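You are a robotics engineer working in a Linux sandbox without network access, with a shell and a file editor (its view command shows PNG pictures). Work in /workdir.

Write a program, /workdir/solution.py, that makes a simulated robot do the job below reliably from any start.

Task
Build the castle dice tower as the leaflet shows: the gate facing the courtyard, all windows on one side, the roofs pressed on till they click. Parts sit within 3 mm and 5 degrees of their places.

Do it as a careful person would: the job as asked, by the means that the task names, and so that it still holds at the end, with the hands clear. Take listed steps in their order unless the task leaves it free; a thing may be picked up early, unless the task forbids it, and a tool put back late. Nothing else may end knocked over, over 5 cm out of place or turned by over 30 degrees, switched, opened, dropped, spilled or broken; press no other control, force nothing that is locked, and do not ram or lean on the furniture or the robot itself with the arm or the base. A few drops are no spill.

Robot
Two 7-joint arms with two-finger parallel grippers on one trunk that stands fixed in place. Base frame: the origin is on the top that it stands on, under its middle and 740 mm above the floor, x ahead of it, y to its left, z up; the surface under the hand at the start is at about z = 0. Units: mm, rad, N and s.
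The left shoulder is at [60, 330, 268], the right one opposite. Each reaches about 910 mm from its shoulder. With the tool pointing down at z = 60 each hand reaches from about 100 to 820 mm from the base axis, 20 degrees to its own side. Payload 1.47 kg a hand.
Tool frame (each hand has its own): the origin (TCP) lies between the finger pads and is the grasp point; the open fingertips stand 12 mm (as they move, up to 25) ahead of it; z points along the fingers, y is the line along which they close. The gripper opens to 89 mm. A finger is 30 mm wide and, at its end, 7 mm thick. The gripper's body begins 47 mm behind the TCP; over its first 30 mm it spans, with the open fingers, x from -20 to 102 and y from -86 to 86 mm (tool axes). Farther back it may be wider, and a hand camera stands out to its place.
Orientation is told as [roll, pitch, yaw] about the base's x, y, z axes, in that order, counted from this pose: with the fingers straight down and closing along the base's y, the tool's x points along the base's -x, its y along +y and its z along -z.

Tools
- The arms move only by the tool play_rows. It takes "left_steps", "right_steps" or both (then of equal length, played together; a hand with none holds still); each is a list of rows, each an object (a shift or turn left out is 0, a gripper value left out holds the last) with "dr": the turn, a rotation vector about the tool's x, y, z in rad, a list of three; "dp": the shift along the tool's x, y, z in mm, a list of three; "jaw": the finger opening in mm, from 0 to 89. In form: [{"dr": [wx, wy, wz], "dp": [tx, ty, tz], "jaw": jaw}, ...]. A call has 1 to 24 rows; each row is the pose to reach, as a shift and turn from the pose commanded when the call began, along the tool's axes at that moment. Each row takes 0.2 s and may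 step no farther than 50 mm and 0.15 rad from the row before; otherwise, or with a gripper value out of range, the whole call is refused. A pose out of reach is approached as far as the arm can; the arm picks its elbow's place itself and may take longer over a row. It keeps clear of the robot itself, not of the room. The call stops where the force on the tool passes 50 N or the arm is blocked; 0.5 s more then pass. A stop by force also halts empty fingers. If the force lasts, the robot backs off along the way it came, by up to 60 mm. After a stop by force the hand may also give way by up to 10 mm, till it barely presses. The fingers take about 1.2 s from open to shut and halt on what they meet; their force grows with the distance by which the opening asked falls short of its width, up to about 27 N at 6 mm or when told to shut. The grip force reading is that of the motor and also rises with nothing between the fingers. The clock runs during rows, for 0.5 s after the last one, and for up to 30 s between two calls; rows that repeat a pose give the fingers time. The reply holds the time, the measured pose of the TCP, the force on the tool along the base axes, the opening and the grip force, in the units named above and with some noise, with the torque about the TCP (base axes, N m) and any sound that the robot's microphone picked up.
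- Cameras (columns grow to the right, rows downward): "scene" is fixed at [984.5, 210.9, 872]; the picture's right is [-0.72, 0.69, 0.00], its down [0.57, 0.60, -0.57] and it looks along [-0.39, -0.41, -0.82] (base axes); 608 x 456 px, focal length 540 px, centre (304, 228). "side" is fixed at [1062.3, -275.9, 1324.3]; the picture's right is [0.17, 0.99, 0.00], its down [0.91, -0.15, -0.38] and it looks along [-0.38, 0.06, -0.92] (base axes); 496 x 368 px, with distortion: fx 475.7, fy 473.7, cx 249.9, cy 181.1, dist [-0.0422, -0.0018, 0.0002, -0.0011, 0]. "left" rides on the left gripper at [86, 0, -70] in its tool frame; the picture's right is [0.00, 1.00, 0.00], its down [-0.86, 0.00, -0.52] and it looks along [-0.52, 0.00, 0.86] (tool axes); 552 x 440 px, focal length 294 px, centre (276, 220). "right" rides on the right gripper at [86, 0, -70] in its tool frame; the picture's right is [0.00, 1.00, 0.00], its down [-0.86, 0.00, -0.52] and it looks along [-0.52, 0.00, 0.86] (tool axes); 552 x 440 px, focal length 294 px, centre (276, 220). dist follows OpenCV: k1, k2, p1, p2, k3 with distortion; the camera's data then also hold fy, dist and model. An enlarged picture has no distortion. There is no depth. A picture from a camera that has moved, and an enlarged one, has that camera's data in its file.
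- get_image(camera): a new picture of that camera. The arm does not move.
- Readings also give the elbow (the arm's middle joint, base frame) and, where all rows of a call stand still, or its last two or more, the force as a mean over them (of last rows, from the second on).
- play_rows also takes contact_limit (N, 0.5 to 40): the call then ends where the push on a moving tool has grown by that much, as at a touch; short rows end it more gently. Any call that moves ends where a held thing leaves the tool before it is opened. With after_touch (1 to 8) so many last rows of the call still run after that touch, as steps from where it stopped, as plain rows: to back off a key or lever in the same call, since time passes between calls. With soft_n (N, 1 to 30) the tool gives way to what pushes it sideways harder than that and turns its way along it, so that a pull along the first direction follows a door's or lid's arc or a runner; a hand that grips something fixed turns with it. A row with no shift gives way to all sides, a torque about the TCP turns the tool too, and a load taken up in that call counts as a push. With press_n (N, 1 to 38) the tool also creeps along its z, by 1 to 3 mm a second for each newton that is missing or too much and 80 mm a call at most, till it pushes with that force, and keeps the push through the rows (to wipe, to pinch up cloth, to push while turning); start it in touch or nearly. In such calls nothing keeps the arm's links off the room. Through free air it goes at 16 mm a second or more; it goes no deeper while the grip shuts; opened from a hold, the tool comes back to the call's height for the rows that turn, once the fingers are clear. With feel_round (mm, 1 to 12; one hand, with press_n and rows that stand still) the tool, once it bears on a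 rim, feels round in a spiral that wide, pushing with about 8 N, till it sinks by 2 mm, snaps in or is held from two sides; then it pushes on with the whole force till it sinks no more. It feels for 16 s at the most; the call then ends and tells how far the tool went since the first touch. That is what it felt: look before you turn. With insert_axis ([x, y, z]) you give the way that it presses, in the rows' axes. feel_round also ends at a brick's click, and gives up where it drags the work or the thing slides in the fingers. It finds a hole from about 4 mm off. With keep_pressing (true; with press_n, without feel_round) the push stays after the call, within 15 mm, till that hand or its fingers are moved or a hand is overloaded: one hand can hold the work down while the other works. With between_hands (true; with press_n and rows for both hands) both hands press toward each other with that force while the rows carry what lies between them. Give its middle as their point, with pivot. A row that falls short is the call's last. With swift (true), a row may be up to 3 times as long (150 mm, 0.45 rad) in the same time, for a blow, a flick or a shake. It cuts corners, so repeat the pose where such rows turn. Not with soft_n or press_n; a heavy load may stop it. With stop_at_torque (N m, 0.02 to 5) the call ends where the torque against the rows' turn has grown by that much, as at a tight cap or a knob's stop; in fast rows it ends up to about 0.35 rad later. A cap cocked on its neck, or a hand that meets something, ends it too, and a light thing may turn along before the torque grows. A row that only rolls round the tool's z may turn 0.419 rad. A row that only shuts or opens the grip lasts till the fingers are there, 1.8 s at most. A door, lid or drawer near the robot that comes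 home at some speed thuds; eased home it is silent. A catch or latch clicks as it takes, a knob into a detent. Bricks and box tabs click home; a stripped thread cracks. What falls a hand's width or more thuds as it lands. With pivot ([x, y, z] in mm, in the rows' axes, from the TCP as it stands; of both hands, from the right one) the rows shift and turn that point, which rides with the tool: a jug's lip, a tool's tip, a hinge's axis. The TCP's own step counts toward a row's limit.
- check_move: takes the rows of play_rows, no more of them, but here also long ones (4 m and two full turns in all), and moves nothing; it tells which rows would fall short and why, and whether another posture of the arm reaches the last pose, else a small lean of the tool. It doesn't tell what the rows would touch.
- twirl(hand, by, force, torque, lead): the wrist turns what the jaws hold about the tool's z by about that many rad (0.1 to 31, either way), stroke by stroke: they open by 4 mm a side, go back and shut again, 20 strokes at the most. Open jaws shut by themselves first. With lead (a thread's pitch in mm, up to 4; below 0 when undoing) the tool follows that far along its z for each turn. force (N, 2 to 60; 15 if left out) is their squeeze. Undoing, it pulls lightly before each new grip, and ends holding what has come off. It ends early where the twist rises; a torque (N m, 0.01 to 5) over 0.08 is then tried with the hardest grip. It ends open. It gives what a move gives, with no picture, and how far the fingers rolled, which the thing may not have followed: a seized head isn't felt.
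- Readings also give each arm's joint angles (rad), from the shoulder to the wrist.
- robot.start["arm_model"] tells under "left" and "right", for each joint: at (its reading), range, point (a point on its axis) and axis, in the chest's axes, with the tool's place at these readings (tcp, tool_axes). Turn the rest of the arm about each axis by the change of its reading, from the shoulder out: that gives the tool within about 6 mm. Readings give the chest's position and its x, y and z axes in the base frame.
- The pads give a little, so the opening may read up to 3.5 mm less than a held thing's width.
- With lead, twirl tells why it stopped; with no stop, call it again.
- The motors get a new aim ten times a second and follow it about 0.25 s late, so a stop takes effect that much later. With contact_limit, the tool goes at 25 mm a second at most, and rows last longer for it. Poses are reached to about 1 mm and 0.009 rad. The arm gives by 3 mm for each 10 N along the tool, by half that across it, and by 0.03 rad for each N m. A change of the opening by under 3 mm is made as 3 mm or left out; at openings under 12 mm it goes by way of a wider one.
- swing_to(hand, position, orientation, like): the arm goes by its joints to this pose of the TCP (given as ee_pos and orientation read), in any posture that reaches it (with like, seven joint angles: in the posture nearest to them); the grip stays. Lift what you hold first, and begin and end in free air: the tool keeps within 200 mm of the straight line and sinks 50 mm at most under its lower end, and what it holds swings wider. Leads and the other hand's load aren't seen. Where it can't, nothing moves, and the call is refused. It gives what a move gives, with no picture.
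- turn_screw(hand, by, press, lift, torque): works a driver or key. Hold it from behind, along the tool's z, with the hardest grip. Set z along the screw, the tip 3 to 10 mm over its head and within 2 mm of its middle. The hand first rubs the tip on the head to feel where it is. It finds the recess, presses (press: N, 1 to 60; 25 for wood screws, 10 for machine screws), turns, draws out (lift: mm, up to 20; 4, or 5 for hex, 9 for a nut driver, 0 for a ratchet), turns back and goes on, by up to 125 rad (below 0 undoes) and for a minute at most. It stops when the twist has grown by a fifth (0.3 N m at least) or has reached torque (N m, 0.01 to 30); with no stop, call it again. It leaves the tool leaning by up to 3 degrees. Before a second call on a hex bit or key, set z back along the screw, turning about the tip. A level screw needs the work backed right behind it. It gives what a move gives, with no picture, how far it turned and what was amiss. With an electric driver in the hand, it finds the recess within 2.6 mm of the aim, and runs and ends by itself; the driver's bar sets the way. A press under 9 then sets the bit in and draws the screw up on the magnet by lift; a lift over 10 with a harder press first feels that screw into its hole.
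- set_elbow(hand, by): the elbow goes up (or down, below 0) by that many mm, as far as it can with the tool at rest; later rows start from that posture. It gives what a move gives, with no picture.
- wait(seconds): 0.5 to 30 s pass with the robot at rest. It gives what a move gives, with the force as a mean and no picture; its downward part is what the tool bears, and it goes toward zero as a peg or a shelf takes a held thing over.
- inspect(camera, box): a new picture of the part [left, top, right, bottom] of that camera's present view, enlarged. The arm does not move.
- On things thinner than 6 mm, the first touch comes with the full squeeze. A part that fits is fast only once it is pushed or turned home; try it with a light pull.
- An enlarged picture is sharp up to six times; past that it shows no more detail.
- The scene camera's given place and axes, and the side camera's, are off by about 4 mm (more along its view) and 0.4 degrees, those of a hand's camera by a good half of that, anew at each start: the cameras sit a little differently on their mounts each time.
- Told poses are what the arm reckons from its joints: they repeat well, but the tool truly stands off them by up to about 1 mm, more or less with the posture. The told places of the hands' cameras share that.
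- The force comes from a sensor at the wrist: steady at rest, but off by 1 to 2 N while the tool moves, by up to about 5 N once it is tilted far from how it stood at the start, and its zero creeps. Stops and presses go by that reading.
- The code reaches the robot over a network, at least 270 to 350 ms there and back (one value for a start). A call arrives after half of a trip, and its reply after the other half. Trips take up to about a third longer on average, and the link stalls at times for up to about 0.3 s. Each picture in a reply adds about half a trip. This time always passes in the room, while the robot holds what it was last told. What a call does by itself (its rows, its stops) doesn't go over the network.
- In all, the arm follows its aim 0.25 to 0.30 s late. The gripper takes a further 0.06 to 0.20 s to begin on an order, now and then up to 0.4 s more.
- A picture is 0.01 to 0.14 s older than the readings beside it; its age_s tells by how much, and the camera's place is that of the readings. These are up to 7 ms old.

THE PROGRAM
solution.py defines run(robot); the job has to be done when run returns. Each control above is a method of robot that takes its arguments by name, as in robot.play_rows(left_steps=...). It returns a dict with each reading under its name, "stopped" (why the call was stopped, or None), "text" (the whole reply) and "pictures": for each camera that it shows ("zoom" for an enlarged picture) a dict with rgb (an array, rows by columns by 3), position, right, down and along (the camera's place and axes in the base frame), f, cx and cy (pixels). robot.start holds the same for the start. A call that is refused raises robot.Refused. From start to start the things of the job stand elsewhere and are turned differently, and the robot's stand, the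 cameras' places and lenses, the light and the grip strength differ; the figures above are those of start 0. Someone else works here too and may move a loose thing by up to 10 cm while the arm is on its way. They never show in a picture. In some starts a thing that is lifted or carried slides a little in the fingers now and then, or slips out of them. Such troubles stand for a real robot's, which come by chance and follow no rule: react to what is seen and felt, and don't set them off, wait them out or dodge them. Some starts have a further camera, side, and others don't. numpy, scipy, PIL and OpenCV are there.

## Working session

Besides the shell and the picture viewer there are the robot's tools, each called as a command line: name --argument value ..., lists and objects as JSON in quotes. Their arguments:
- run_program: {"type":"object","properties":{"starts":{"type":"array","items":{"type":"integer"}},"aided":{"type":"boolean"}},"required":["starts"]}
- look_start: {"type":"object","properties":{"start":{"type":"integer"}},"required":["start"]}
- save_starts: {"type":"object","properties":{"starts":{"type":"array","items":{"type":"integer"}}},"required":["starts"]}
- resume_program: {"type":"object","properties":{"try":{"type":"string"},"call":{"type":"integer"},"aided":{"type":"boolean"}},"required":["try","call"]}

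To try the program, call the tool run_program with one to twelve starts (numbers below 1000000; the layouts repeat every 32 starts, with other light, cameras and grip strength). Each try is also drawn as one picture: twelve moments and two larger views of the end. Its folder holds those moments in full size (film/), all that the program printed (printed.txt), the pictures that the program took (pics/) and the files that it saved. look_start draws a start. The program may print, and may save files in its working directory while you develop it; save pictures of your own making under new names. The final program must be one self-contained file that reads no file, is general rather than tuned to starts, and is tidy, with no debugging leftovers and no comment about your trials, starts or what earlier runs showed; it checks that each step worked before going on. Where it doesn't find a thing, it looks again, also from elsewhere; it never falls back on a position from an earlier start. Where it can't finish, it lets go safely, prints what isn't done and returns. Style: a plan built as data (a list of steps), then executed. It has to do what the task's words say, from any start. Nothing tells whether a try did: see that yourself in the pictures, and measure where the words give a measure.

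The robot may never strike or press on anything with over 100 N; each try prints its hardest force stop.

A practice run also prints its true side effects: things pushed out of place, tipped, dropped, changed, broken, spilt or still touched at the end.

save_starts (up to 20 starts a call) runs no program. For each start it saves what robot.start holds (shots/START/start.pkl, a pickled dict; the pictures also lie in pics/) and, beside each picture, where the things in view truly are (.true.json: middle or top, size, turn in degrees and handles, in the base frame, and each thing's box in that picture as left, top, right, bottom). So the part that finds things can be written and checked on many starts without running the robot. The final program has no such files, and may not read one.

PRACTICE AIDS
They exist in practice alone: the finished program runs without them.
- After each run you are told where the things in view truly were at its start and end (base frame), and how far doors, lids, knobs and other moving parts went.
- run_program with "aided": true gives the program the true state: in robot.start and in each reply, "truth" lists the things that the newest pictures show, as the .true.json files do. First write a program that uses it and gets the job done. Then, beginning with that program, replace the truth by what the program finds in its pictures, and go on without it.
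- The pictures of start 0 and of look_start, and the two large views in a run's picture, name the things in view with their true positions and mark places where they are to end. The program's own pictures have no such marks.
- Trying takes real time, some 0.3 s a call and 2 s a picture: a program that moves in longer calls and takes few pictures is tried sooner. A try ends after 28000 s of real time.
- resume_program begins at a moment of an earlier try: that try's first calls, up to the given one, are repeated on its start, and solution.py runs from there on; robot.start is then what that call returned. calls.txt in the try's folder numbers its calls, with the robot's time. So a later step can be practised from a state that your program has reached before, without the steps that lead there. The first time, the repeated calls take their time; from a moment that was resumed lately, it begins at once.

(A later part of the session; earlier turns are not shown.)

```bash
cd /workdir && cat src/f_table.py
```

```text
# ------------------------------------------------------------------ what is on the table

GROUNDS = {"courtyard": COURT_TOP, "orange tray": TRAY_FLOOR, "white tray": TRAY_FLOOR}
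OVERVIEW = 285.0  # the tool's height for a look over the table
ROUNDS = [(0, 0, 0), (-45, 40, 0), (30, -55, 0)]  # how far aside each round of a search looks
FAINT, DOUBTFUL, SEEN, GOOD, CERTAIN = 0.33, 0.45, 0.62, 0.72, 0.88  # qualities of a fit


@dataclass(eq=False)
class Thing:
    kind: str
    home: str  # the ground on which to look for it first
    pose: np.ndarray = None  # where it was last seen
    known: bool = False  # whether it is still taken to be there
    seat: np.ndarray = None  # its place in the courtyard's frame, once it is built in
    berth: np.ndarray = None  # where it was first seen
    missed: bool = False  # whether camera or fingers failed at it as it lies
    pushed: tuple = ()  # the directions in which it was pushed without moving
    searches: int = 0  # how often it was sought in vain
    clicked: bool = False

    @property
    def shape(self):
        return SHAPES[self.kind]

    @property
    def middle(self):
        return apply(self.pose, self.shape.middle)

    @property
    def fallen(self):
        """Whether it is a part with corners that no longer stands."""
        return bool(self.shape.turns) and lean(self.pose) > 0.2

    @property
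    def flat(self):
        """Whether it is a thin part that lies on its face."""
        return bool(self.shape.nips) and abs(self.pose[2, 1]) > 0.75


class Table:
    """Keeps track of the things on the table and moves the arms among them."""

    def __init__(self, robot, things):
        self.robot, self.things = robot, things
        readings = dict(robot.start)
        self.arms = [Arm(robot, side, readings) for side in ("left", "right")]
        self.arms[0].twin, self.arms[1].twin = self.arms[1].parked_bulk(), self.arms[0].parked_bulk()
        self.stand = stand_shape(), np.eye(4)
        self.leaflet = headroom_shape(), np.eye(4)
        self.scene = View(robot.start["pictures"]["scene"])
        self.courtyard = self.all("courtyard")[0]
        self.courtyard.seat = np.eye(4)

    def all(self, kind):
        return [thing for thing in self.things if thing.kind == kind]

    def known(self, *but):
        return [thing for thing in self.things if thing.known and thing not in but]

    def built(self):
        return [thing for thing in self.things if thing.seat is not None and thing is not self.courtyard]

    def solids(self, *but):
        holders = [(thing.shape.holder, thing.berth) for thing in self.things
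                   if thing.shape.holder and thing.berth is not None and lean(thing.berth) < 0.2]
        return [(thing.shape, thing.pose) for thing in self.known(*but)] + holders + [self.stand, self.leaflet]

    def occluders(self, arm, *but):
        return self.solids(*but) + [(fingers_shape(round(arm.opening)), arm.tool)]

    def ground(self, point):
        """The level of what a loose part would stand on at the point."""
        for thing in self.known():
            if thing.kind in GROUNDS and (np.abs(apply(inv(thing.pose), point)) < thing.shape.corners.max(0))[:2].all():
                return GROUNDS[thing.kind]
        return 0.0

    def gap(self, shape, pose):
        """How far a part's lowest corner is above the ground."""
        lowest = min(apply(pose, shape.corners), key=lambda corner: corner[2])
        return lowest[2] - min(self.ground(lowest), self.ground(apply(pose, shape.middle)))

    def afloat(self, shape, pose):
        """A measured pose, raised if it lies a little in the ground."""
        return shifted(pose, max(0, -self.gap(shape, pose)) * UP)

    def relocate(self, thing, pose):
        """Notes where a thing is; what is built on the courtyard goes with it, and a tray's holders with the tray."""
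        tray = thing.kind in GROUNDS and thing is not self.courtyard
        pose = levelled(pose) if tray else pose
        if thing.pose is None:
            thing.berth = pose
        elif thing is self.courtyard:
            for part in self.built():
                part.pose = pose @ inv(thing.pose) @ part.pose
        elif tray:
            pose = min(pose, pose @ frame(yaw=np.pi), key=partial(angle_between, thing.pose))
            for part in self.things:
                if part.home == thing.kind and part.berth is not None:
                    part.berth = pose @ inv(thing.pose) @ part.berth
        thing.pose, thing.known = pose, True

    # ---- getting about

    def park(self, *but):
        for arm in self.arms:
            if not (arm in but or arm.resting or self.move(arm, arm.rest)):
                raise Trouble(f"the {arm.side} arm cannot get out of the way")

    def travel(self, arm, goal):
        """Parks the other arm and moves this one to the goal, if need be by way of its own resting place."""
        self.park(arm)
        if not (self.move(arm, goal) or (self.move(arm, arm.rest) and self.move(arm, goal))):
            arm.goal = goal
            raise Trouble(f"the {arm.side} arm finds no clear way")

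    def move(self, arm, goal):
        """Takes the hand to the goal by a clear way; tells whether there was one."""
        arm.goal = goal
        if norm(arm.tool[:3, 3] - goal[:3, 3]) > 15 or angle_between(arm.tool, goal) > 0.15:
            busy = [other.bulk(other.joints, other.opening) for other in self.arms
                    if not (other is arm or other.resting)]
            rise, postures = next(routes(arm, goal, self.solids(arm.load) + busy), (0, None))
            if not postures:
                return False
            if rise:
                arm.glide(shifted(arm.tool, rise * UP))
            for joints in postures:
                arm.swing(joints)
        if norm(arm.tool[:3, 3] - goal[:3, 3]) > 4 or angle_between(arm.tool, goal) > 0.03:
            arm.glide(goal)
        return True

    def hover_over(self, point):
        """Brings a hand high above the point, with its camera looking down on it; gives that arm, or None."""
        options, ring = [], Shape.circle(*point[:2], 45, 55, 12)
        for arm in [arm for arm in self.arms if arm.load] or self.arms:
            outward = np.arctan2(*(point - arm.chain.points[0])[1::-1])
            turns, tilts = np.array(list(product(np.arange(-90, 91, 30) * DEG, (0, 0.25, 0.5)))).T
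            tools = np.array([frame((*point[:2], 0), outward, -tilt) @ frame(OVERVIEW * UP, np.pi + turn) @ DOWN
                              for turn, tilt in zip(turns, tilts)]) @ frame((0.2 * OVERVIEW, 0, 0))
            solids = self.solids(arm.load)
            shown = np.array([unhidden(ring, eye, solids).mean() for eye in (tools @ arm.mount)[:, :3, 3]])
            costs = posture_costs(arm, tools, 89, solids, least=20) + np.abs(turns) + 4 * tilts + 6 * (1 - shown)
            options.append((costs.min() + norm(point - arm.tool[:3, 3]) / 300, tools[costs.argmin()], arm))
        cost, tool, arm = min(options, key=lambda option: option[0])
        if not np.isfinite(cost):
            return None
        self.travel(arm, tool)
        if not arm.load and arm.opening < 80:
            arm.jaw(89)
        return arm

    # ---- finding things

    def candidates(self, view, thing, others):
        """Where the thing may be in the view, in any of the ways it can lie; the likeliest first."""
        ground = (lambda point: 0.0) if thing.kind in GROUNDS else self.ground
        shape, missing = thing.shape, [other for other in self.all(thing.kind) if not other.known]
        count = 5 + 3 * len(missing)
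        found = [result for rest in shape.rests for result in search(view, shape, rest, ground, others, count)]
        found += [lock_on(view, shape, other.berth, 4, others) for other in missing
                  if other.berth is not None and view.inside(view.project(other.berth[:3, 3]))]
        return sorted(found, key=lambda result: 0.03 * lean(result.pose) - result.quality)

    def is_free(self, view, thing, pose):
        """Whether no other part takes up that room, and neither the leaflet nor a like part shows at that spot."""
        if thing.kind in GROUNDS:
            return True
        shape, middle = thing.shape, apply(pose, thing.shape.middle)
        inside = apply(pose, [(solid.mean(0) + corner) / 2 for solid in shape.solids for corner in solid])
        sight_line = middle + np.outer(np.arange(-20, 21, 2), middle - view.eye) / norm(middle - view.eye)
        for other in self.known(thing):
            if other.kind not in GROUNDS:
                alike = other.shape.colour == shape.colour and abs(lean(other.pose) - lean(pose)) < 0.3
                gaps = [other.shape.distance(apply(inv(other.pose), points)).min() for points in (inside, sight_line)]
                if gaps[0] < -1 or (alike and gaps[1] < 2):
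                    return False
        leaflet, place = self.leaflet
        return leaflet.distance(apply(inv(place), sight_line)).min() > 0

    def note_sighting(self, thing, pose, view, others):
        if thing.shape.ramp is not None and lean(pose) < 0.2:
            pose = storey_turn(view, thing.shape, pose, others, thing.pose if thing.known else None)
        before = np.inf if thing.pose is None else thing.middle
        self.relocate(thing, pose)
        if thing.flat:
            thing.pose = self.bedded(thing, view, others)
        if norm((thing.middle - before)[:2]) > 10:
            thing.missed, thing.pushed = False, ()

    def bedded(self, thing, view, others):
        """A flat part's pose, moved along the line of sight till it rests on the ground, or on a rim or holder."""
        def rested(slope_x, slope_y, rise):
            ray = middle - view.eye
            tilt = from_vector(np.r_[middle + ray * rise / ray[2], np.arctan([slope_y, -slope_x, 0])])
            return tilt @ shifted(thing.pose, -middle)

        shape, middle, ground = thing.shape, thing.middle, self.ground(thing.middle)
        points = apply(thing.pose, np.concatenate([np.linspace(a, b, 30) for a, b in shape.edges]))
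        gap = points[:, 2].min() - ground
        if gap > 2:
            return thing.pose
        levels = np.arange(1, COURT_TOP + 1)
        probes = points[:, None] * (1, 1, 0) + np.outer(levels - 1.1, UP)
        beds = self.solids(*[part for part in self.things if part.kind not in GROUNDS])
        inside = np.min([bed.distance(apply(inv(pose), probes)) for bed, pose in beds], 0) < -1
        lifts = np.maximum((inside * levels).max(1), ground) - points[:, 2]
        plain = rested(0, 0, -gap)
        if lifts.max() + gap < 3:
            return plain
        plane = np.c_[(points - middle)[:, :2], np.ones(len(points))]
        propped = rested(*linprog((0, 0, 1), -plane, -lifts, bounds=(None, None)).x)
        plain_fit, propped_fit = (lock_on(view, shape, pose, 1, others) for pose in (plain, propped))
        return propped if propped_fit.quality > plain_fit.quality - 0.05 else plain

    def close_up(self, arm, thing, pose, others):
        """An enlarged picture of where the thing should be, and its best fit in that."""
        view = arm.look(thing.shape.surroundings(pose, 20))
        result = lock_on(view, thing.shape, pose, 4, others)
        if result.quality < CERTAIN:
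            rivals = [rival for rival in self.candidates(view, thing, others) if self.is_free(view, thing, rival.pose)]
            if rivals and rivals[0].quality > result.quality + 0.05:
                result = rivals[0]
        if FAINT / 2 < result.quality < GOOD:
            result = self.propped(view, thing, result, others) or result
        return view, result

    def propped(self, view, thing, plain, others):
        """The fit of a part that leans on something, if that is clearly better than the plain one."""
        shape = thing.shape
        guesses = [guess for rest in shape.props for guess in search(view, shape, rest, self.ground, others, 2)]
        result = lock_on_askew(view, shape, max([plain, *guesses], key=lambda guess: guess.quality).pose, others)
        gap, ray = self.gap(shape, result.pose), apply(result.pose, shape.middle) - view.eye
        if gap < 4:
            result.pose = shifted(result.pose, -gap * ray / ray[2])
        clear = result.quality > max(plain.quality + 0.12, min(plain.quality + 0.3, GOOD))
        possible = -8 < gap < 16 and lean(result.pose) > 0.12 and self.is_free(view, thing, result.pose)
        return result if clear and possible else None

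    def take_stock(self, arm, view, kind):
        """Notes the missing things of this kind that the view shows; a doubtful one gets a closer picture."""
        wanted = [thing for thing in self.all(kind) if not thing.known]
        doubts = 2 + len(wanted)
        others = self.occluders(arm, *self.built() * (kind in GROUNDS))
        for result in self.candidates(view, wanted[0], others):
            if not wanted or result.quality < FAINT or not self.is_free(view, wanted[0], result.pose):
                continue
            best_view = view
            if result.quality < CERTAIN and kind not in GROUNDS:
                doubts -= 1
                if doubts < 0:
                    break
                best_view, result = self.close_up(arm, wanted[0], result.pose, others)
            if result.quality > (DOUBTFUL if kind in GROUNDS else SEEN) and self.is_free(view, wanted[0], result.pose):
                self.note_sighting(wanted.pop(), result.pose, best_view, others)

    def is_gone(self, arm, view, thing):
        """Whether the thing ought to show in the view, and shows neither there nor in a closer picture."""
        shape, others = thing.shape, self.occluders(arm, thing)
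        points = apply(thing.pose, shape.samples(apply(inv(thing.pose), view.eye), shape.radius / 10)[0])
        if (view.inside(view.project(points)) & unhidden(points, view.eye, others)).mean() < 0.65:
            return False
        if lock_on(view, shape, thing.pose, 3, others).quality > SEEN:
            return False
        return lock_on(arm.look(shape.surroundings(thing.pose, 15)), shape, thing.pose, 3, others).quality < DOUBTFUL

    def overview(self, place, things):
        """Looks down on the place for whichever of the things are missing."""
        arm = self.hover_over(place)
        if arm:
            view = arm.look(Shape.circle(*place[:2], 0, 185))
            known = self.known()
            for thing in self.known(arm.load, *self.built()):
                thing.known = not self.is_gone(arm, view, thing)
            missing = [thing for thing in self.things if thing in things + known and not thing.known]
            for kind in dict.fromkeys(thing.kind for thing in missing):
                self.take_stock(arm, view, kind)

    def seek(self, things, hints=()):
        """Looks at the hinted places, at the things' last places and ever farther round, till all are found."""
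        if all(thing.known for thing in things):
            return
        places = list(hints) + [thing.middle for thing in things if thing.pose is not None and not thing.known]
        grounds = [thing for thing in self.known() if thing.kind in GROUNDS]
        places += [ground.middle for ground in sorted(grounds, key=lambda ground: ground.kind != things[0].home)]
        places += [*Shape.circle(*places[0], 130, 4), *Shape.circle(*places[0], 320, 7)]
        for k, place in enumerate(places):
            rounds = min((thing.searches for thing in things if not thing.known), default=len(ROUNDS))
            fresh = all(norm((place - earlier)[:2]) > 60 for earlier in places[:k])
            if rounds < len(ROUNDS) and fresh and place[0] > 100:
                self.overview(place + ROUNDS[rounds], things)
        missing = [thing for thing in things if not thing.known]
        for thing in missing:
            thing.searches += 1
        if missing:
            raise Trouble(f"the {missing[0].kind} cannot be found")

    def sight(self, arm, thing):
        """Measures the pose of a loose thing from close by."""
        others = self.occluders(arm, thing)
        view, result = self.close_up(arm, thing, thing.pose, others)
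        if result.quality < (DOUBTFUL if thing.shape.farthest(thing.pose, result.pose) < 5 else SEEN):
            thing.known, thing.missed = False, thing.fallen
            raise Trouble(f"the {thing.kind} is not where it was")
        self.note_sighting(thing, result.pose, view, others)

    def hints(self, scene, kind):
        """Where the scene camera suggests that a ground lies, with the mat round it."""
        def merit(result):
            border = SHAPES[kind].surroundings(result.pose, 30) * (1, 1, 0)
            return result.quality + 0.5 * scene.tinge("mat", border).mean()

        found = sorted(self.candidates(scene, self.all(kind)[0], []), key=merit, reverse=True)
        return [result.pose[:3, 3] for result in found[:4]] or [np.array([480.0, 0.0, 0.0])]

    def survey(self):
        """Finds the leaflet, the courtyard, the trays and the parts on them."""
        self.park()
        self.scene = scene = View(self.robot.get_image(camera="scene")["pictures"]["scene"])
        hints = {kind: self.hints(scene, kind) for kind in GROUNDS}
        tents = [find_tent([scene], shape, facing(hints["courtyard"][0])) for shape in LEAFLETS]
        shape, tent = max(zip(LEAFLETS, tents), key=lambda pair: pair[1].quality)
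        self.leaflet = shape, tent.pose
        self.seek([self.courtyard], hints["courtyard"])
        views = [scene] + [arm.look() for arm in self.arms if not arm.resting]
        self.leaflet = shape, find_tent(views, shape, np.array([[*tent.pose[:2, 3], heading(tent.pose)]])).pose
        for kind in GROUNDS:
            self.seek([thing for thing in self.things if thing.home == kind], hints[kind][:1])

    # ---- finding room

    def tray_spots(self, thing):
        grid = product(*[np.linspace(-1, 1, 20) * (half - min(thing.shape.radius, 30)) for half in (128, 115)])
        grid = np.array([(x, y, TRAY_FLOOR) for x, y in grid])
        return np.concatenate([apply(tray.pose, grid) for tray in self.known(self.courtyard) if tray.kind in GROUNDS])

    def mat_spots(self, thing):
        grid = np.array(list(product(range(300, 700, 15), range(-500, 500, 15), (0,))))
        patch = np.concatenate([Shape.circle(0, 0, 0, share * thing.shape.radius + 10) for share in (0.3, 1)])
        return grid[self.scene.tinge("mat", grid[:, None] + patch).mean(1) > 0.7]

    def roomiest(self, thing, spots, solids):
        """A few of the spots that have room for the part, roomy and handy ones first."""
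        room = np.min([other.distance(apply(inv(pose), spots + 4 * UP)) for other, pose in solids], 0)
        detour = norm(spots - self.courtyard.middle, axis=1) + 0.3 * norm(spots - thing.middle, axis=1)
        best = []
        for k in np.argsort(detour - 4 * np.minimum(room, thing.shape.radius + 50)):
            if room[k] > min(thing.shape.radius, 30) and all(norm(spots[k] - spot) > 55 for spot in best):
                best.append(spots[k])
        return best[:7]

    def vacant(self, thing, spots, poses):
        """The part on each of the spots, turned as in each of the poses, where it touches nothing."""
        shape = thing.shape
        places = [shape.stood(shifted(pose, spot - apply(pose, shape.middle)), spot[2])
                  for spot, pose in product(spots, poses)]
        places = np.reshape(places, (-1, 4, 4))
        points = np.concatenate([shape.middle + share * (shape.wires - shape.middle) for share in (1, 0.6, 0.2)])
        footprints = carried(places, np.c_[points, np.full(len(points), 6)])
        footprints[..., 2] = TRAY_FLOOR + 6
        return list(places[clearance(footprints, self.solids(thing)) > 0])

    def free_places(self, thing, rests):
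        """Poses to set a part down in, lying in one of these ways: on a tray, a stray part also on the mat."""
        trays = [tray for tray in self.known(self.courtyard) if tray.kind in GROUNDS]
        spots = self.roomiest(thing, self.tray_spots(thing), self.solids(thing, *trays))
        if apart(thing.pose, thing.berth) > 10 or angle_between(thing.pose, thing.berth) > 0.5:
            spots += self.roomiest(thing, self.mat_spots(thing), self.solids(thing))
        poses = [frame(yaw=yaw) @ rest for yaw, rest in product(np.arange(0, 360, 30) * DEG, rests)]
        return self.vacant(thing, spots, poses)
```

```bash
cd /workdir && cat src/g_builder.py
```

```text
# ------------------------------------------------------------------ building

# where to aim a round part, in turn: along and across the camera's view
ASIDES = [(0, 0), (0, 0), (-1, 0), (1, 0), (0, 1), (0, -1), (-2, 0), (2, 0), (0, 0),
          (1.3, 1.3), (-1.3, -1.3), (1.3, -1.3), (-1.3, 1.3), (-3.5, 0), (3.5, 0), (-5, 0), (5, 0)]
# the angles by which a pennant may point aside as it goes into a hole, the least first
FLAG_TURNS = np.array(sorted(range(-150, 181, 30), key=abs)) * DEG


@dataclass(frozen=True)
class Fitting:
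    """How a part goes into or onto the one under it."""
    depth: float  # from the first touch to where it rests
    caught: float  # the depth from which it can no longer stand on the rim
    tilt: tuple = None  # degrees toward x and y with which a square part is dipped in
    force: float = 2.0


@dataclass(frozen=True)
class Step:
    action: str
    kind: str
    on: str = None
    fitting: Fitting = None
    seats: tuple = ()  # x, y, z and heading in degrees, in the courtyard's frame


class Builder(Table):
    """Carries out the steps."""

    checked = False  # whether the castle was looked over since it was last worked on

    def work_off(self, plan):
        """Keeps at the first step that is not done, and recovers from mishaps."""
        mishaps = Counter()
        for _ in range(80):
            step = next((step for step in plan if self.left_of(step)), None)
            if step is None or mishaps[step] > 11:
                return
            self.checked = False
            if not self.attempt(getattr(self, step.action), step):
                mishaps[step] += 1
                for arm in self.arms:
                    arm.shunned.append(arm.goal)
                    any(self.attempt(self.let_go, arm) for _ in range(3))
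                if any(arm.load for arm in self.arms):
                    return
                if self.built():
                    self.attempt(self.check)
                self.attempt(self.seek, [thing for thing in self.things if thing.pose is not None and not thing.known])

    def attempt(self, action, *arguments):
        try:
            action(*arguments)
        except (Trouble, self.robot.Refused) as trouble:
            print(f"{action.__name__}: {trouble}")
            return False
        return True

    def left_of(self, step):
        """What a step still has to do: the empty seats, the parts to press or to turn, or the last look."""
        if step.action == "check":
            return not self.checked
        if step.action == "press":
            return [thing for thing in self.all(step.kind) if not thing.clicked]
        if step.action == "turn":
            return [thing for thing in self.all(step.kind) if thing.seat is None or abs(heading(thing.seat)) > 2 * DEG]
        taken = [thing.seat for thing in self.all(step.kind) if thing.seat is not None]
        seats = [frame(seat[:3], seat[3] * DEG) for seat in step.seats]
        return [seat for seat in seats if all(apart(seat, other) > 1 for other in taken)]

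    def let_go(self, arm):
        """Sets down what the hand still holds, and lifts the hand."""
        thing = arm.load
        if thing and thing.seat is not None:
            self.release(arm)
        elif thing:
            places = self.free_places(thing, thing.shape.rests)
            lifted = [shifted(place, arm.grip.dig * UP) for place in places]
            costs = grip_costs(arm, [arm.grip], lifted, self.solids(thing), letting_go=True)[0]
            costs += 0.005 * np.arange(len(costs))
            for k in np.argsort(costs)[:5]:
                if arm.load and np.isfinite(costs[k]):
                    self.attempt(self.set_down, arm, places[k])
            if arm.load:
                self.set_down(arm, arm.origin)
        self.lift_off(arm)

    def lift_off(self, arm):
        """Raises an empty hand if it is near anything."""
        if clearance(carried(arm.tool[None], hand_balls(round(arm.opening))), self.solids())[0] < 14:
            arm.glide(shifted(arm.tool, HOVER * UP))

    # ---- taking and putting down

    def fetch(self, step):
        """Builds one part in, or sets it down in a way that lets it be built in."""
        loose = [thing for thing in self.all(step.kind) if thing.seat is None]
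        self.seek([self.courtyard] + ([thing for thing in loose if thing.known] or loose)[:1])
        thing = max((thing for thing in loose if thing.known), key=lambda thing: round(lean(thing.pose)))
        seats = [seat @ turn for seat in self.left_of(step) for turn in equal_turns(thing.shape)]
        for _ in range(4):
            ways = not thing.missed and self.choose(thing, [self.courtyard.pose @ seat for seat in seats])
            if not ways:
                self.free(thing)
                raise Trouble(f"no grip suited the {thing.kind} where it lay")
            if self.approach(thing, ways[0]):
                break
        else:
            raise Trouble(f"the {thing.kind} shows differently from each side")
        first, last = ways[0], ways[-1]
        self.take(thing, first)
        first.arm.glide(shifted(first.arm.tool, HOVER * UP))
        if last is not first:
            self.hand_over(thing, first, last)
        seat = inv(self.courtyard.pose) @ last.end
        if min(apart(seat, other) for other in seats) < 1:
            self.build_in(last.arm, step, seat)
        else:
            self.set_down(last.arm, last.end)

    def choose(self, thing, goals):
        """The transfers to make now; they end at one of the goals, or else at a better place to start from."""
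        shape, solids = thing.shape, self.solids(thing)
        pose = self.afloat(shape, thing.pose)
        plan = partial(best_transfer, self.arms, shape, pose, solids=solids)
        sides_unknown = shape.ramp is not None and lean(pose) > 0.6
        if not sides_unknown:
            turns = FLAG_TURNS if shape.sway else FLAG_TURNS[:1]
            ends = [goal @ frame(yaw=turn) for goal, turn in product(goals, turns)]
            tolls = np.tile(0.8 * (turns != 0) + 0.4 * np.abs(turns), len(goals))
            if thing.flat:
                ways = best_handover(self.arms, shape, pose, ends, solids, tolls)
            else:
                ways = [plan(ends, tolls=tolls)]
            if ways and ways[0]:
                return ways
        places = self.free_places(thing, shape.steady)
        if thing.flat:
            places = [place for place in places if apart(place, pose) > 50]
            givers = [giver for giver, _ in partners(self.arms, shape, ends, solids)]
            way = plan(places, tolls=nip_costs(givers, shape, places, solids), holds=nips)
        else:
            way = (plan([place for place in places if not sides_unknown or lean(place) < 0.2], onward=goals)
                   or plan([place for place in places if lean(place) < lean(pose) - 0.5]))
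        return [way] if way else []

    def approach(self, thing, way):
        """Brings the hand over the part and looks again; tells whether the transfer still suits."""
        arm, planned = way.arm, way.source
        if arm.opening > way.grip.opening + 3:
            arm.jaw(way.grip.opening)
        self.travel(arm, shifted(planned @ way.grip.hold, HOVER * UP))
        self.sight(arm, thing)
        way.source = min(thing.pose @ np.array(equal_turns(thing.shape)), key=partial(angle_between, planned))
        tool = self.afloat(thing.shape, way.source) @ way.grip.hold
        cost = posture_costs(arm, tool[None], way.grip.opening, self.solids(thing), least=0.3)
        return thing.shape.farthest(way.source, planned) < 6 and np.isfinite(cost[0])

    def take(self, thing, way, wider=1.8):
        """Comes down on the part and shuts the fingers; they may stand so much wider than the part is."""
        arm, grip = way.arm, way.grip
        tool, point = way.source @ grip.hold @ frame((0, 0, grip.dig)), (0, 0, fingertip(grip.width))
        arm.glide(shifted(tool, (HOVER - 15) * UP), point=point, jaw=grip.opening)
        if abs(arm.opening - grip.opening) > 2:
            arm.jaw(grip.opening)
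        arm.glide(tool, pace=4, point=point, contact_limit=5)
        reached = norm(arm.tool[:3, 3] - tool[:3, 3]) < max(2.5, grip.dig + 1.5)
        if reached:
            arm.jaw(0)
        if not reached or not -1.8 <= arm.opening - grip.width <= wider:
            arm.jaw(grip.opening)
            arm.glide(shifted(arm.tool, HOVER * UP))
            thing.known, thing.missed = False, thing.fallen
            raise Trouble(f"the fingers did not get hold of the {thing.kind}")
        hold = inv(inv(arm.tool) @ way.source)
        centring = (inv(grip.hold) - inv(hold))[1, 3]
        arm.grip = replace(grip, hold=hold @ frame((0, -centring, 0)))
        arm.load, arm.origin = thing, way.source

    def hand_over(self, thing, first, second):
        """The first hand holds the part up, the second takes it, and the first draws back."""
        giver, taker = first.arm, second.arm
        self.travel(giver, first.end @ giver.grip.hold)
        self.measure_load(giver, giver.look(thing.shape.surroundings(thing.pose, 15)))
        second.source = thing.pose @ inv(first.end) @ second.source
        taker.jaw(second.grip.opening)
        if not self.move(taker, shifted(second.source @ second.grip.hold, HOVER * UP)):
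            raise Trouble(f"the {taker.side} hand cannot get at the {thing.kind}")
        self.take(thing, second, wider=7)
        giver.load, taker.origin = None, thing.berth
        giver.jaw(first.grip.width + 2 * RELEASE)
        giver.glide(giver.tool @ frame((0, 0, -80)))
        if thing.shape.turns:
            view = taker.look(thing.shape.surroundings(thing.pose, 15))
            taker.holds_at(ranged(view, thing.shape, thing.pose, self.occluders(taker, thing), taker.pads))

    def shut_over(self, arm, tool):
        """Shuts the hand and brings it above the pose."""
        if arm.opening > 2:
            arm.jaw(0)
        self.travel(arm, shifted(tool, HOVER * UP))

    def free(self, thing):
        """Gets a part out of a place where no grip suits it."""
        thing.known = thing.missed = False
        lifts = sum(direction @ UP for direction in thing.pushed)
        if not ("rampart" in thing.kind and thing.flat and lifts < 1.5 and self.lift_out(thing)):
            self.push(thing)

    def lift_out(self, thing):
        """Carries a flat part to more room between the shut fingertips of both hands; tells whether there was a way."""
        shape, solids, pose = thing.shape, self.solids(), self.afloat(thing.shape, thing.pose)
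        spots = np.r_[self.tray_spots(thing), self.mat_spots(thing)]
        places = self.vacant(thing, spots[norm(spots - thing.middle, axis=1) < 220], [pose])
        costs = nip_costs(self.arms, shape, places, solids) + [apart(place, pose) / 100 for place in places]
        for k in np.argsort(costs)[:min(30, np.isfinite(costs).sum())]:
            shift = places[k][:3, 3] - pose[:3, 3]
            across = np.linspace(0, shift, 7) + HOVER * UP
            path = [0 * UP, 8 * UP, 28 * UP, *across, shift + 25 * UP, shift + 10 * UP]
            hands = best_clasp(self.arms, shape, pose, path[:1] + path[3::2], solids)
            if hands:
                thing.pushed += (UP,)
                self.carry_between(hands, pose[:3, 0], path)
                return True
        return False

    def carry_between(self, hands, along, path):
        """Brings both hands down to the ground, and takes what lies between them along the path."""
        self.park(hands[0][0])
        for arm, tool in hands:
            arm.jaw(0)
            if not self.move(arm, shifted(tool, HOVER * UP)):
                raise Trouble(f"the {arm.side} hand finds no clear way")
            arm.glide(shifted(tool, (HOVER - 15) * UP))
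            arm.glide(shifted(tool, 4 * UP), pace=4, contact_limit=3)
            arm.glide(shifted(tool, -5 * UP), pace=1, contact_limit=1.5)
            if arm.tool[2, 3] > tool[2, 3] + 1:
                raise Trouble(f"the {arm.side} hand met something")
            arm.glide(shifted(arm.tool, UP))
        if not self.shift_both(along, [(0 * UP, depth) for depth in range(1, 8)], contact_limit=3):
            raise Trouble("the hands felt nothing between them")
        letting_go = [(path[-1], 3), (path[-1], -4), (path[-1], -4), (path[-1] + 45 * UP, -4)]
        self.shift_both(along, [(shift, 3) for shift in path[:1] + path] + letting_go)

    def shift_both(self, along, steps, **options):
        """Plays steps of a shift for both hands and a way toward each other; tells whether a touch ended them."""
        rows = {}
        for arm, other in (self.arms, self.arms[::-1]):
            inward = along * np.sign(along @ (other.tool - arm.tool)[:3, 3])
            rows[f"{arm.side}_steps"] = [{"dp": ((shift + depth * inward) @ arm.tool[:3, :3]).tolist()}
                                         for shift, depth in steps]
        reply = self.robot.play_rows(**rows, **options)
        return all([arm.note(reply, may_stop=bool(options))["stopped"] for arm in self.arms])

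    def push(self, thing):
        """Pushes a part toward more room, with the shut fingertips."""
        loose = [part for part in self.known(thing) if part.seat is None and part.kind not in GROUNDS]
        for tips, shift in pushes(self.arms, thing.shape, thing.pose, self.ground(thing.middle), self.solids(*loose),
                                  [(part.shape, part.pose) for part in loose]):
            ahead = shift / norm(shift)
            untried = all(ahead @ earlier < 0.7 for earlier in thing.pushed)
            ways = untried and touches(self.arms, tips, self.solids(), np.linspace(0, shift, 5))
            if ways:
                arm, tool = ways[0]
                thing.pushed += (ahead,)
                self.shut_over(arm, tool)
                arm.glide(shifted(tool, (HOVER - 15) * UP))
                if not arm.glide(tool, pace=4, contact_limit=3)["stopped"]:
                    arm.glide(shifted(tool, shift + 3 * ahead), pace=4, contact_limit=2)
                    arm.glide(shifted(arm.tool, -2 * ahead))
                arm.glide(shifted(arm.tool, HOVER * UP))
                return

    def release(self, arm):
        width, arm.load = arm.grip.width, None
        arm.jaw(width + 2 * RELEASE)
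        arm.glide(shifted(arm.tool, HOVER * UP))

    def set_down(self, arm, place):
        thing = arm.load
        self.travel(arm, shifted(place, HOVER * UP) @ arm.grip.hold)
        self.measure_load(arm, arm.look(thing.shape.surroundings(thing.pose, 15)))
        if arm.aim(shifted(place, 15 * UP), within=2):
            arm.carry(shifted(place, -5 * UP), pace=1, force=2)
        self.release(arm)
        thing.pose = place

    # ---- building in

    def measure_load(self, arm, view):
        """Measures how the part sits in the fingers; that it has slid is believed only on good evidence."""
        shape, pose = arm.load.shape, arm.load.pose
        others, about = self.occluders(arm, arm.load), arm.pads
        near = partial(best_start, view, shape, others=others, about=about)
        depth, twist, swing = 0.1 if shape.turns or arm.grip.felt else 0.5, 0.012, 0.02 + 3 * shape.sway
        start = near(pose, (3, 0, 0, 0, swing, 0))
        best = fit(view, shape, pose, (1.5, 0.3, depth, 0.004, swing, twist), others, about, start)
        for pitch in np.linspace(-0.32, 0.32, 9) if best.quality < 0.8 else ():
            start = near(about @ frame(pitch=pitch) @ inv(about) @ pose, (7, 0, 9, 0, 0.04, 0))
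            start = near(start, (2, 0, 2, 0, 0.04, 0))
            slid = fit(view, shape, pose, (5, 0.3, 8, 0.004, 0.3, twist), others, about, start)
            slid.quality -= 0.1 + 0.008 * shape.farthest(pose, slid.pose)
            best = max(best, slid, key=lambda result: result.quality)
        if shape.farthest(pose, best.pose) > 2:
            swung = fit(view, shape, pose, (5, 0.3, depth, 0.004, 0.3, twist), others, about, best.pose)
            best = swung if swung.quality > best.quality + 0.03 else best
        if best.quality > 0.38:
            arm.holds_at(best.pose)
        if shape.sway and lean(pose) < 0.3:
            arm.holds_at(plumbed(view, shape, arm.load.pose, about))

    def feel_load(self, arm, mouth, fitting):
        """Takes a touch on the rim as a measure of how far from the camera the part is held."""
        pose = arm.load.pose
        height = apply(pose, arm.load.shape.corners)[:, 2].min() - mouth[2, 3]
        error = height - np.clip(height, -np.inf if fitting.tilt else -1.2, 0.3)
        ray = pose[:3, 3] - (arm.tool @ arm.mount)[:3, 3]
        if 0 < abs(error) < 12 and abs(ray[2]) > 0.35 * norm(ray):
            arm.holds_at(shifted(pose, -ray * error / ray[2]))
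            arm.grip = replace(arm.grip, felt=True)

    def follow(self, arm, view, host):
        """Refits a built part that should be about where it was; tells whether it is."""
        others = self.occluders(arm, host)
        from_aside = abs(view.eye[2] - host.middle[2]) < 0.4 * norm(view.eye - host.middle)
        start = best_start(view, host.shape, host.pose, (5, 5, 1.5 * from_aside, 0, 0, 0.05), others)
        result = fit(view, host.shape, host.pose, (5, 5, 0.3, 1e-5, 1e-5, 0.1), others, start=start)
        if result.quality > DOUBTFUL:
            self.relocate(host, result.pose)
        return result.quality > DOUBTFUL

    def host(self, step, seat):
        return min(self.all(step.on), key=lambda host: apart(host.seat, seat))

    def target(self, host, seat, fitting):
        """The seat's pose now. A square part takes its heading from its host, any other from the courtyard."""
        pose = host.pose @ inv(host.seat) @ seat
        return pose if fitting.tilt else frame(pose[:3, 3], heading(self.courtyard.pose @ seat))

    def mouth_seen(self, arm, host, seat, fitting, height=None):
        """Looks at the held part and its host together; gives the pose in which it would just touch."""
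        thing = arm.load
        for _ in range(3):
            mouth = shifted(self.target(host, seat, fitting), fitting.depth * UP)
            if height:
                arm.carry(shifted(mouth, height * UP))
            view = arm.look(np.r_[thing.shape.surroundings(thing.pose, 6), Shape.circle(*mouth[:3, 3], 40)])
            self.measure_load(arm, view)
            if self.follow(arm, view, host):
                return shifted(self.target(host, seat, fitting), fitting.depth * UP)
            arm.glide(shifted(arm.tool, HOVER * UP))
            self.courtyard.known = False
            self.seek([self.courtyard])
            self.travel(arm, shifted(self.target(host, seat, fitting), HOVER * UP) @ arm.grip.hold)
        raise Trouble(f"the {host.kind} does not show under the {thing.kind}")

    def build_in(self, arm, step, seat):
        thing, fitting = arm.load, step.fitting
        host = self.host(step, seat)
        self.travel(arm, shifted(self.target(host, seat, fitting), HOVER * UP) @ arm.grip.hold)
        for attempt in range(4 if fitting.tilt else len(ASIDES)):
            for height in (None,) if fitting.tilt else (8,) if attempt else (22, 8):
                mouth = self.mouth_seen(arm, host, seat, fitting, height)
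            if (self.dip_in if fitting.tilt else self.drop_in)(arm, mouth, fitting, attempt):
                break
            rise = max(0, mouth[2, 3] - thing.pose[2, 3]) + (12 if fitting.tilt else 8)
            self.feel_load(arm, mouth, fitting)
            arm.glide(shifted(arm.tool, rise * UP), pace=8)
            if fitting.tilt and arm.carry(shifted(mouth, 15 * UP)):
                arm.carry(shifted(mouth, 48 * UP))
        else:
            raise Trouble(f"the {thing.kind} does not go into its place")
        self.release(arm)
        self.confirm(arm, thing, step, seat)

    def dip_in(self, arm, mouth, fitting, attempt):
        """Dips a square part's low corner into the socket, slides it till it drops in and sets it upright."""
        side = (-1) ** (len(self.built()) + attempt)
        along, across = side * DEG * np.array(fitting.tilt)
        start = mouth @ frame((-2.1 * side, -1.5 * side, 0), pitch=along, roll=-across)
        if not (arm.carry(shifted(mouth, 18 * UP)) and arm.aim(shifted(start, 7 * UP), within=0.7)):
            return False
        idle = arm.force
        arm.carry(shifted(start, -8 * UP), pace=1, force=fitting.force)
        for slides in range(7):
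            if mouth[2, 3] - arm.load.pose[2, 3] > fitting.caught:
                break
            if slides == 6 or arm.load.pose[2, 3] > mouth[2, 3] + 3.5:
                return False
            free = side * (idle - arm.force) @ mouth[:3, :2] < 2.2  # along which of its axes no wall is met yet
            shift = np.round((inv(arm.tool) @ mouth)[:3, :2] @ (side * free))
            arm.bear_down([{"dp": [0, 0, 0]}] + [{"dp": shift.tolist()}] * 5, 3 if free.any() else 8)
        turn = to_vector(inv(arm.tool) @ mouth @ arm.grip.hold)[3:]
        arm.bear_down([{"dr": (turn * min(1, k / 6)).tolist()} for k in range(1, 11)], 4,
                      pivot=inv(arm.grip.hold)[:3, 3].tolist())
        return mouth[2, 3] - arm.load.pose[2, 3] > 3

    def drop_in(self, arm, mouth, fitting, attempt):
        """Lowers a round part straight onto its peg or into its hole; later attempts aim a little aside."""
        away = heading(arm.tool @ arm.mount @ frame(pitch=-np.pi / 2))
        aside = apply(frame(yaw=away), (*ASIDES[attempt], 0))
        if not arm.aim(shifted(mouth, aside + 4 * UP)):
            return False
        touched = not arm.carry(shifted(mouth, aside - (fitting.depth + 5) * UP), pace=1, force=fitting.force)
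        sunk = mouth[2, 3] - arm.load.pose[2, 3]
        return sunk > fitting.caught and (touched or sunk < fitting.depth + 2.5)

    def confirm(self, arm, thing, step, seat):
        """Looks whether the part sits in its seat, and counts it as built in if so."""
        shape, host = thing.shape, self.host(step, seat)
        thing.seat, thing.pose = None, self.target(host, seat, step.fitting)
        view = arm.look(shape.surroundings(thing.pose, 22))
        self.follow(arm, view, host)
        target, others = self.target(host, seat, step.fitting), self.occluders(arm, thing)
        about, play, sway = shifted(target, 7 * UP), 0.4 if shape.sway else 3, 0.004 + shape.sway
        start = best_start(view, shape, target, (play, play, 0, *[1.7 * shape.sway] * 2, 0.1 * bool(shape.turns)),
                           others, about)
        result = fit(view, shape, target, (play, play, 0.3, sway, sway, 0.1), others, about, start)
        shift, turn = np.split(to_vector(inv(target) @ result.pose), 2)
        thing.pose, thing.known = result.pose, result.quality > DOUBTFUL
        if not thing.known or norm(shift) > 2.8 or (shape.turns > 1 and abs(turn[2]) > 4 * DEG):
            raise Trouble(f"the {thing.kind} does not sit right")
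        thing.pose = frame((*result.pose[:2, 3], target[2, 3]), heading(target) + turn[2])
        thing.seat = seat @ frame(yaw=turn[2] * bool(shape.sway))

    def turn(self, step):
        """Takes a pennant by its top and turns it in its pillar, toward where the flag has to point."""
        thing = self.left_of(step)[0]
        way = best_turn(self.arms, thing.shape, thing.pose, -heading(thing.seat), self.solids(thing))
        if way is None:
            raise Trouble(f"no hand can turn the {thing.kind}")
        arm = way.arm
        arm.jaw(way.grip.opening)
        self.travel(arm, shifted(way.source @ way.grip.hold, HOVER * UP))
        self.confirm(arm, thing, step, thing.seat)
        way.source = thing.pose
        self.take(thing, way)
        spin = heading(inv(thing.pose) @ way.end) * arm.tool[2, :3]
        count = int(norm(spin) / 0.13) + 2
        arm.play([{"dr": (spin * min(1, k / count)).tolist()} for k in range(1, count + 3)],
                 pivot=inv(arm.grip.hold)[:3, 3].tolist(), contact_limit=12)
        seat = frame(thing.seat[:3, 3], heading(inv(self.courtyard.pose) @ thing.pose))
        self.release(arm)
        self.confirm(arm, thing, step, seat)

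    def press(self, step):
        """Presses one roof home with the shut fingers, harder each time, till it clicks."""
        roof = self.left_of(step)[0]
        tip = apply(roof.pose, roof.shape.corners[:, 2].max() * UP)
        tips = [frame(tip, yaw, tilt) for yaw, tilt in product(np.arange(0, 360, 15) * DEG, (0, -0.2, 0.2))]
        ways = touches(self.arms, tips, self.solids(*self.all(step.kind)))
        if not ways:
            raise Trouble("no hand reaches the roof")
        arm, tool = ways[0]
        self.shut_over(arm, tool)
        clicks = arm.clicks
        for force in (20, 28, 36):
            arm.glide(shifted(tool, 4 * UP))
            if not arm.glide(shifted(tool, -8 * UP), pace=1, contact_limit=3)["stopped"]:
                break
            arm.bear_down([{}] * 6, force)
            arm.glide(shifted(arm.tool, 15 * UP))
            roof.clicked = arm.clicks > clicks
            if roof.clicked:
                break
        if not roof.clicked:
            raise Trouble("the roof did not click")

    def check(self, step=None):
        """Looks the castle over; a part that has left its seat counts as loose again."""
        self.seek([self.courtyard])
        arm = self.hover_over(apply(self.courtyard.pose, (RAMPART_X, 0, 0)))
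        if arm is None:
            raise Trouble("no hand gets above the castle")
        castle = [self.courtyard] + self.built()
        view = arm.look(np.concatenate([apply(part.pose, part.shape.corners) for part in castle]))
        if not self.follow(arm, view, self.courtyard):
            self.courtyard.known = False
            self.seek([self.courtyard])
            raise Trouble("the courtyard was not where it had been")
        for part in sorted(self.built(), key=lambda part: -part.seat[2, 3]):
            part.known = not self.is_gone(arm, view, part)
            if not part.known:
                print(f"check: a {part.kind} has left its seat")
                part.seat, part.clicked = None, False
        self.checked = True


# ------------------------------------------------------------------ the leaflet's plan

FLOOR = COURT_TOP - SOCKET_DEPTH
STOREY = Fitting(SOCKET_DEPTH, caught=1.8, tilt=(2, 2))
POLE = Fitting(14, caught=11)

PLAN = [
    Step("fetch", "pillar", "courtyard", Fitting(SOCKET_DEPTH, caught=2.5, tilt=(4, 4)),
         ((PILLAR_X, -SIDE_Y, FLOOR, 0), (PILLAR_X, SIDE_Y, FLOOR, 0))),
    Step("fetch", "short rampart", "courtyard", Fitting(SOCKET_DEPTH, caught=2.8, tilt=(3, 4.5)),
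         ((PILLAR_X, 0, FLOOR, 90),)),
    Step("fetch", "long rampart", "courtyard", Fitting(SOCKET_DEPTH, caught=2.8, tilt=(1.5, 4)),
         ((RAMPART_X, -SIDE_Y, FLOOR, 0), (RAMPART_X, SIDE_Y, FLOOR, 0))),
    Step("fetch", "gatehouse", "courtyard", STOREY, ((TOWER_X, 0, FLOOR, 0),)),
    Step("fetch", "beige storey", "gatehouse", STOREY, ((TOWER_X, 0, 62, 0),)),
    Step("fetch", "purple storey", "beige storey", STOREY, ((TOWER_X, 0, 104, 0),)),
    Step("fetch", "crown", "purple storey", STOREY, ((TOWER_X, 0, 146, 0),)),
    Step("fetch", "roof", "crown", Fitting(4.8, caught=3, force=6),
         tuple((TOWER_X + x, y, 181.2, 0) for x, y in product((-PEG_XY, PEG_XY), repeat=2))),
    Step("press", "roof"),
    Step("fetch", "red pennant", "pillar", POLE, ((PILLAR_X, -SIDE_Y, 38, 0),)),
    Step("turn", "red pennant", "pillar", POLE),
    Step("fetch", "yellow pennant", "pillar", POLE, ((PILLAR_X, SIDE_Y, 38, 0),)),
    Step("turn", "yellow pennant", "pillar", POLE),
    Step("check", "castle"),
]

KIT = {  # what lies where, the larger things first
    "courtyard": ["courtyard"],
    "orange tray": ["orange tray", "purple storey", "beige storey", "gatehouse", "crown"],
    "white tray": ["white tray", *2 * ["long rampart"], "short rampart", *4 * ["roof"], *2 * ["pillar"],
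                   "red pennant", "yellow pennant"],
}


def run(robot):
    builder = Builder(robot, [Thing(kind, home) for home, kinds in KIT.items() for kind in kinds])
    if any(builder.attempt(builder.survey) for _ in ROUNDS):
        builder.work_off(PLAN)
    builder.attempt(builder.park)
    undone = [f"{step.action} {step.kind}" for step in PLAN if builder.left_of(step)]
    print("Not done: " + ", ".join(undone) if undone else "The castle is built.")
```

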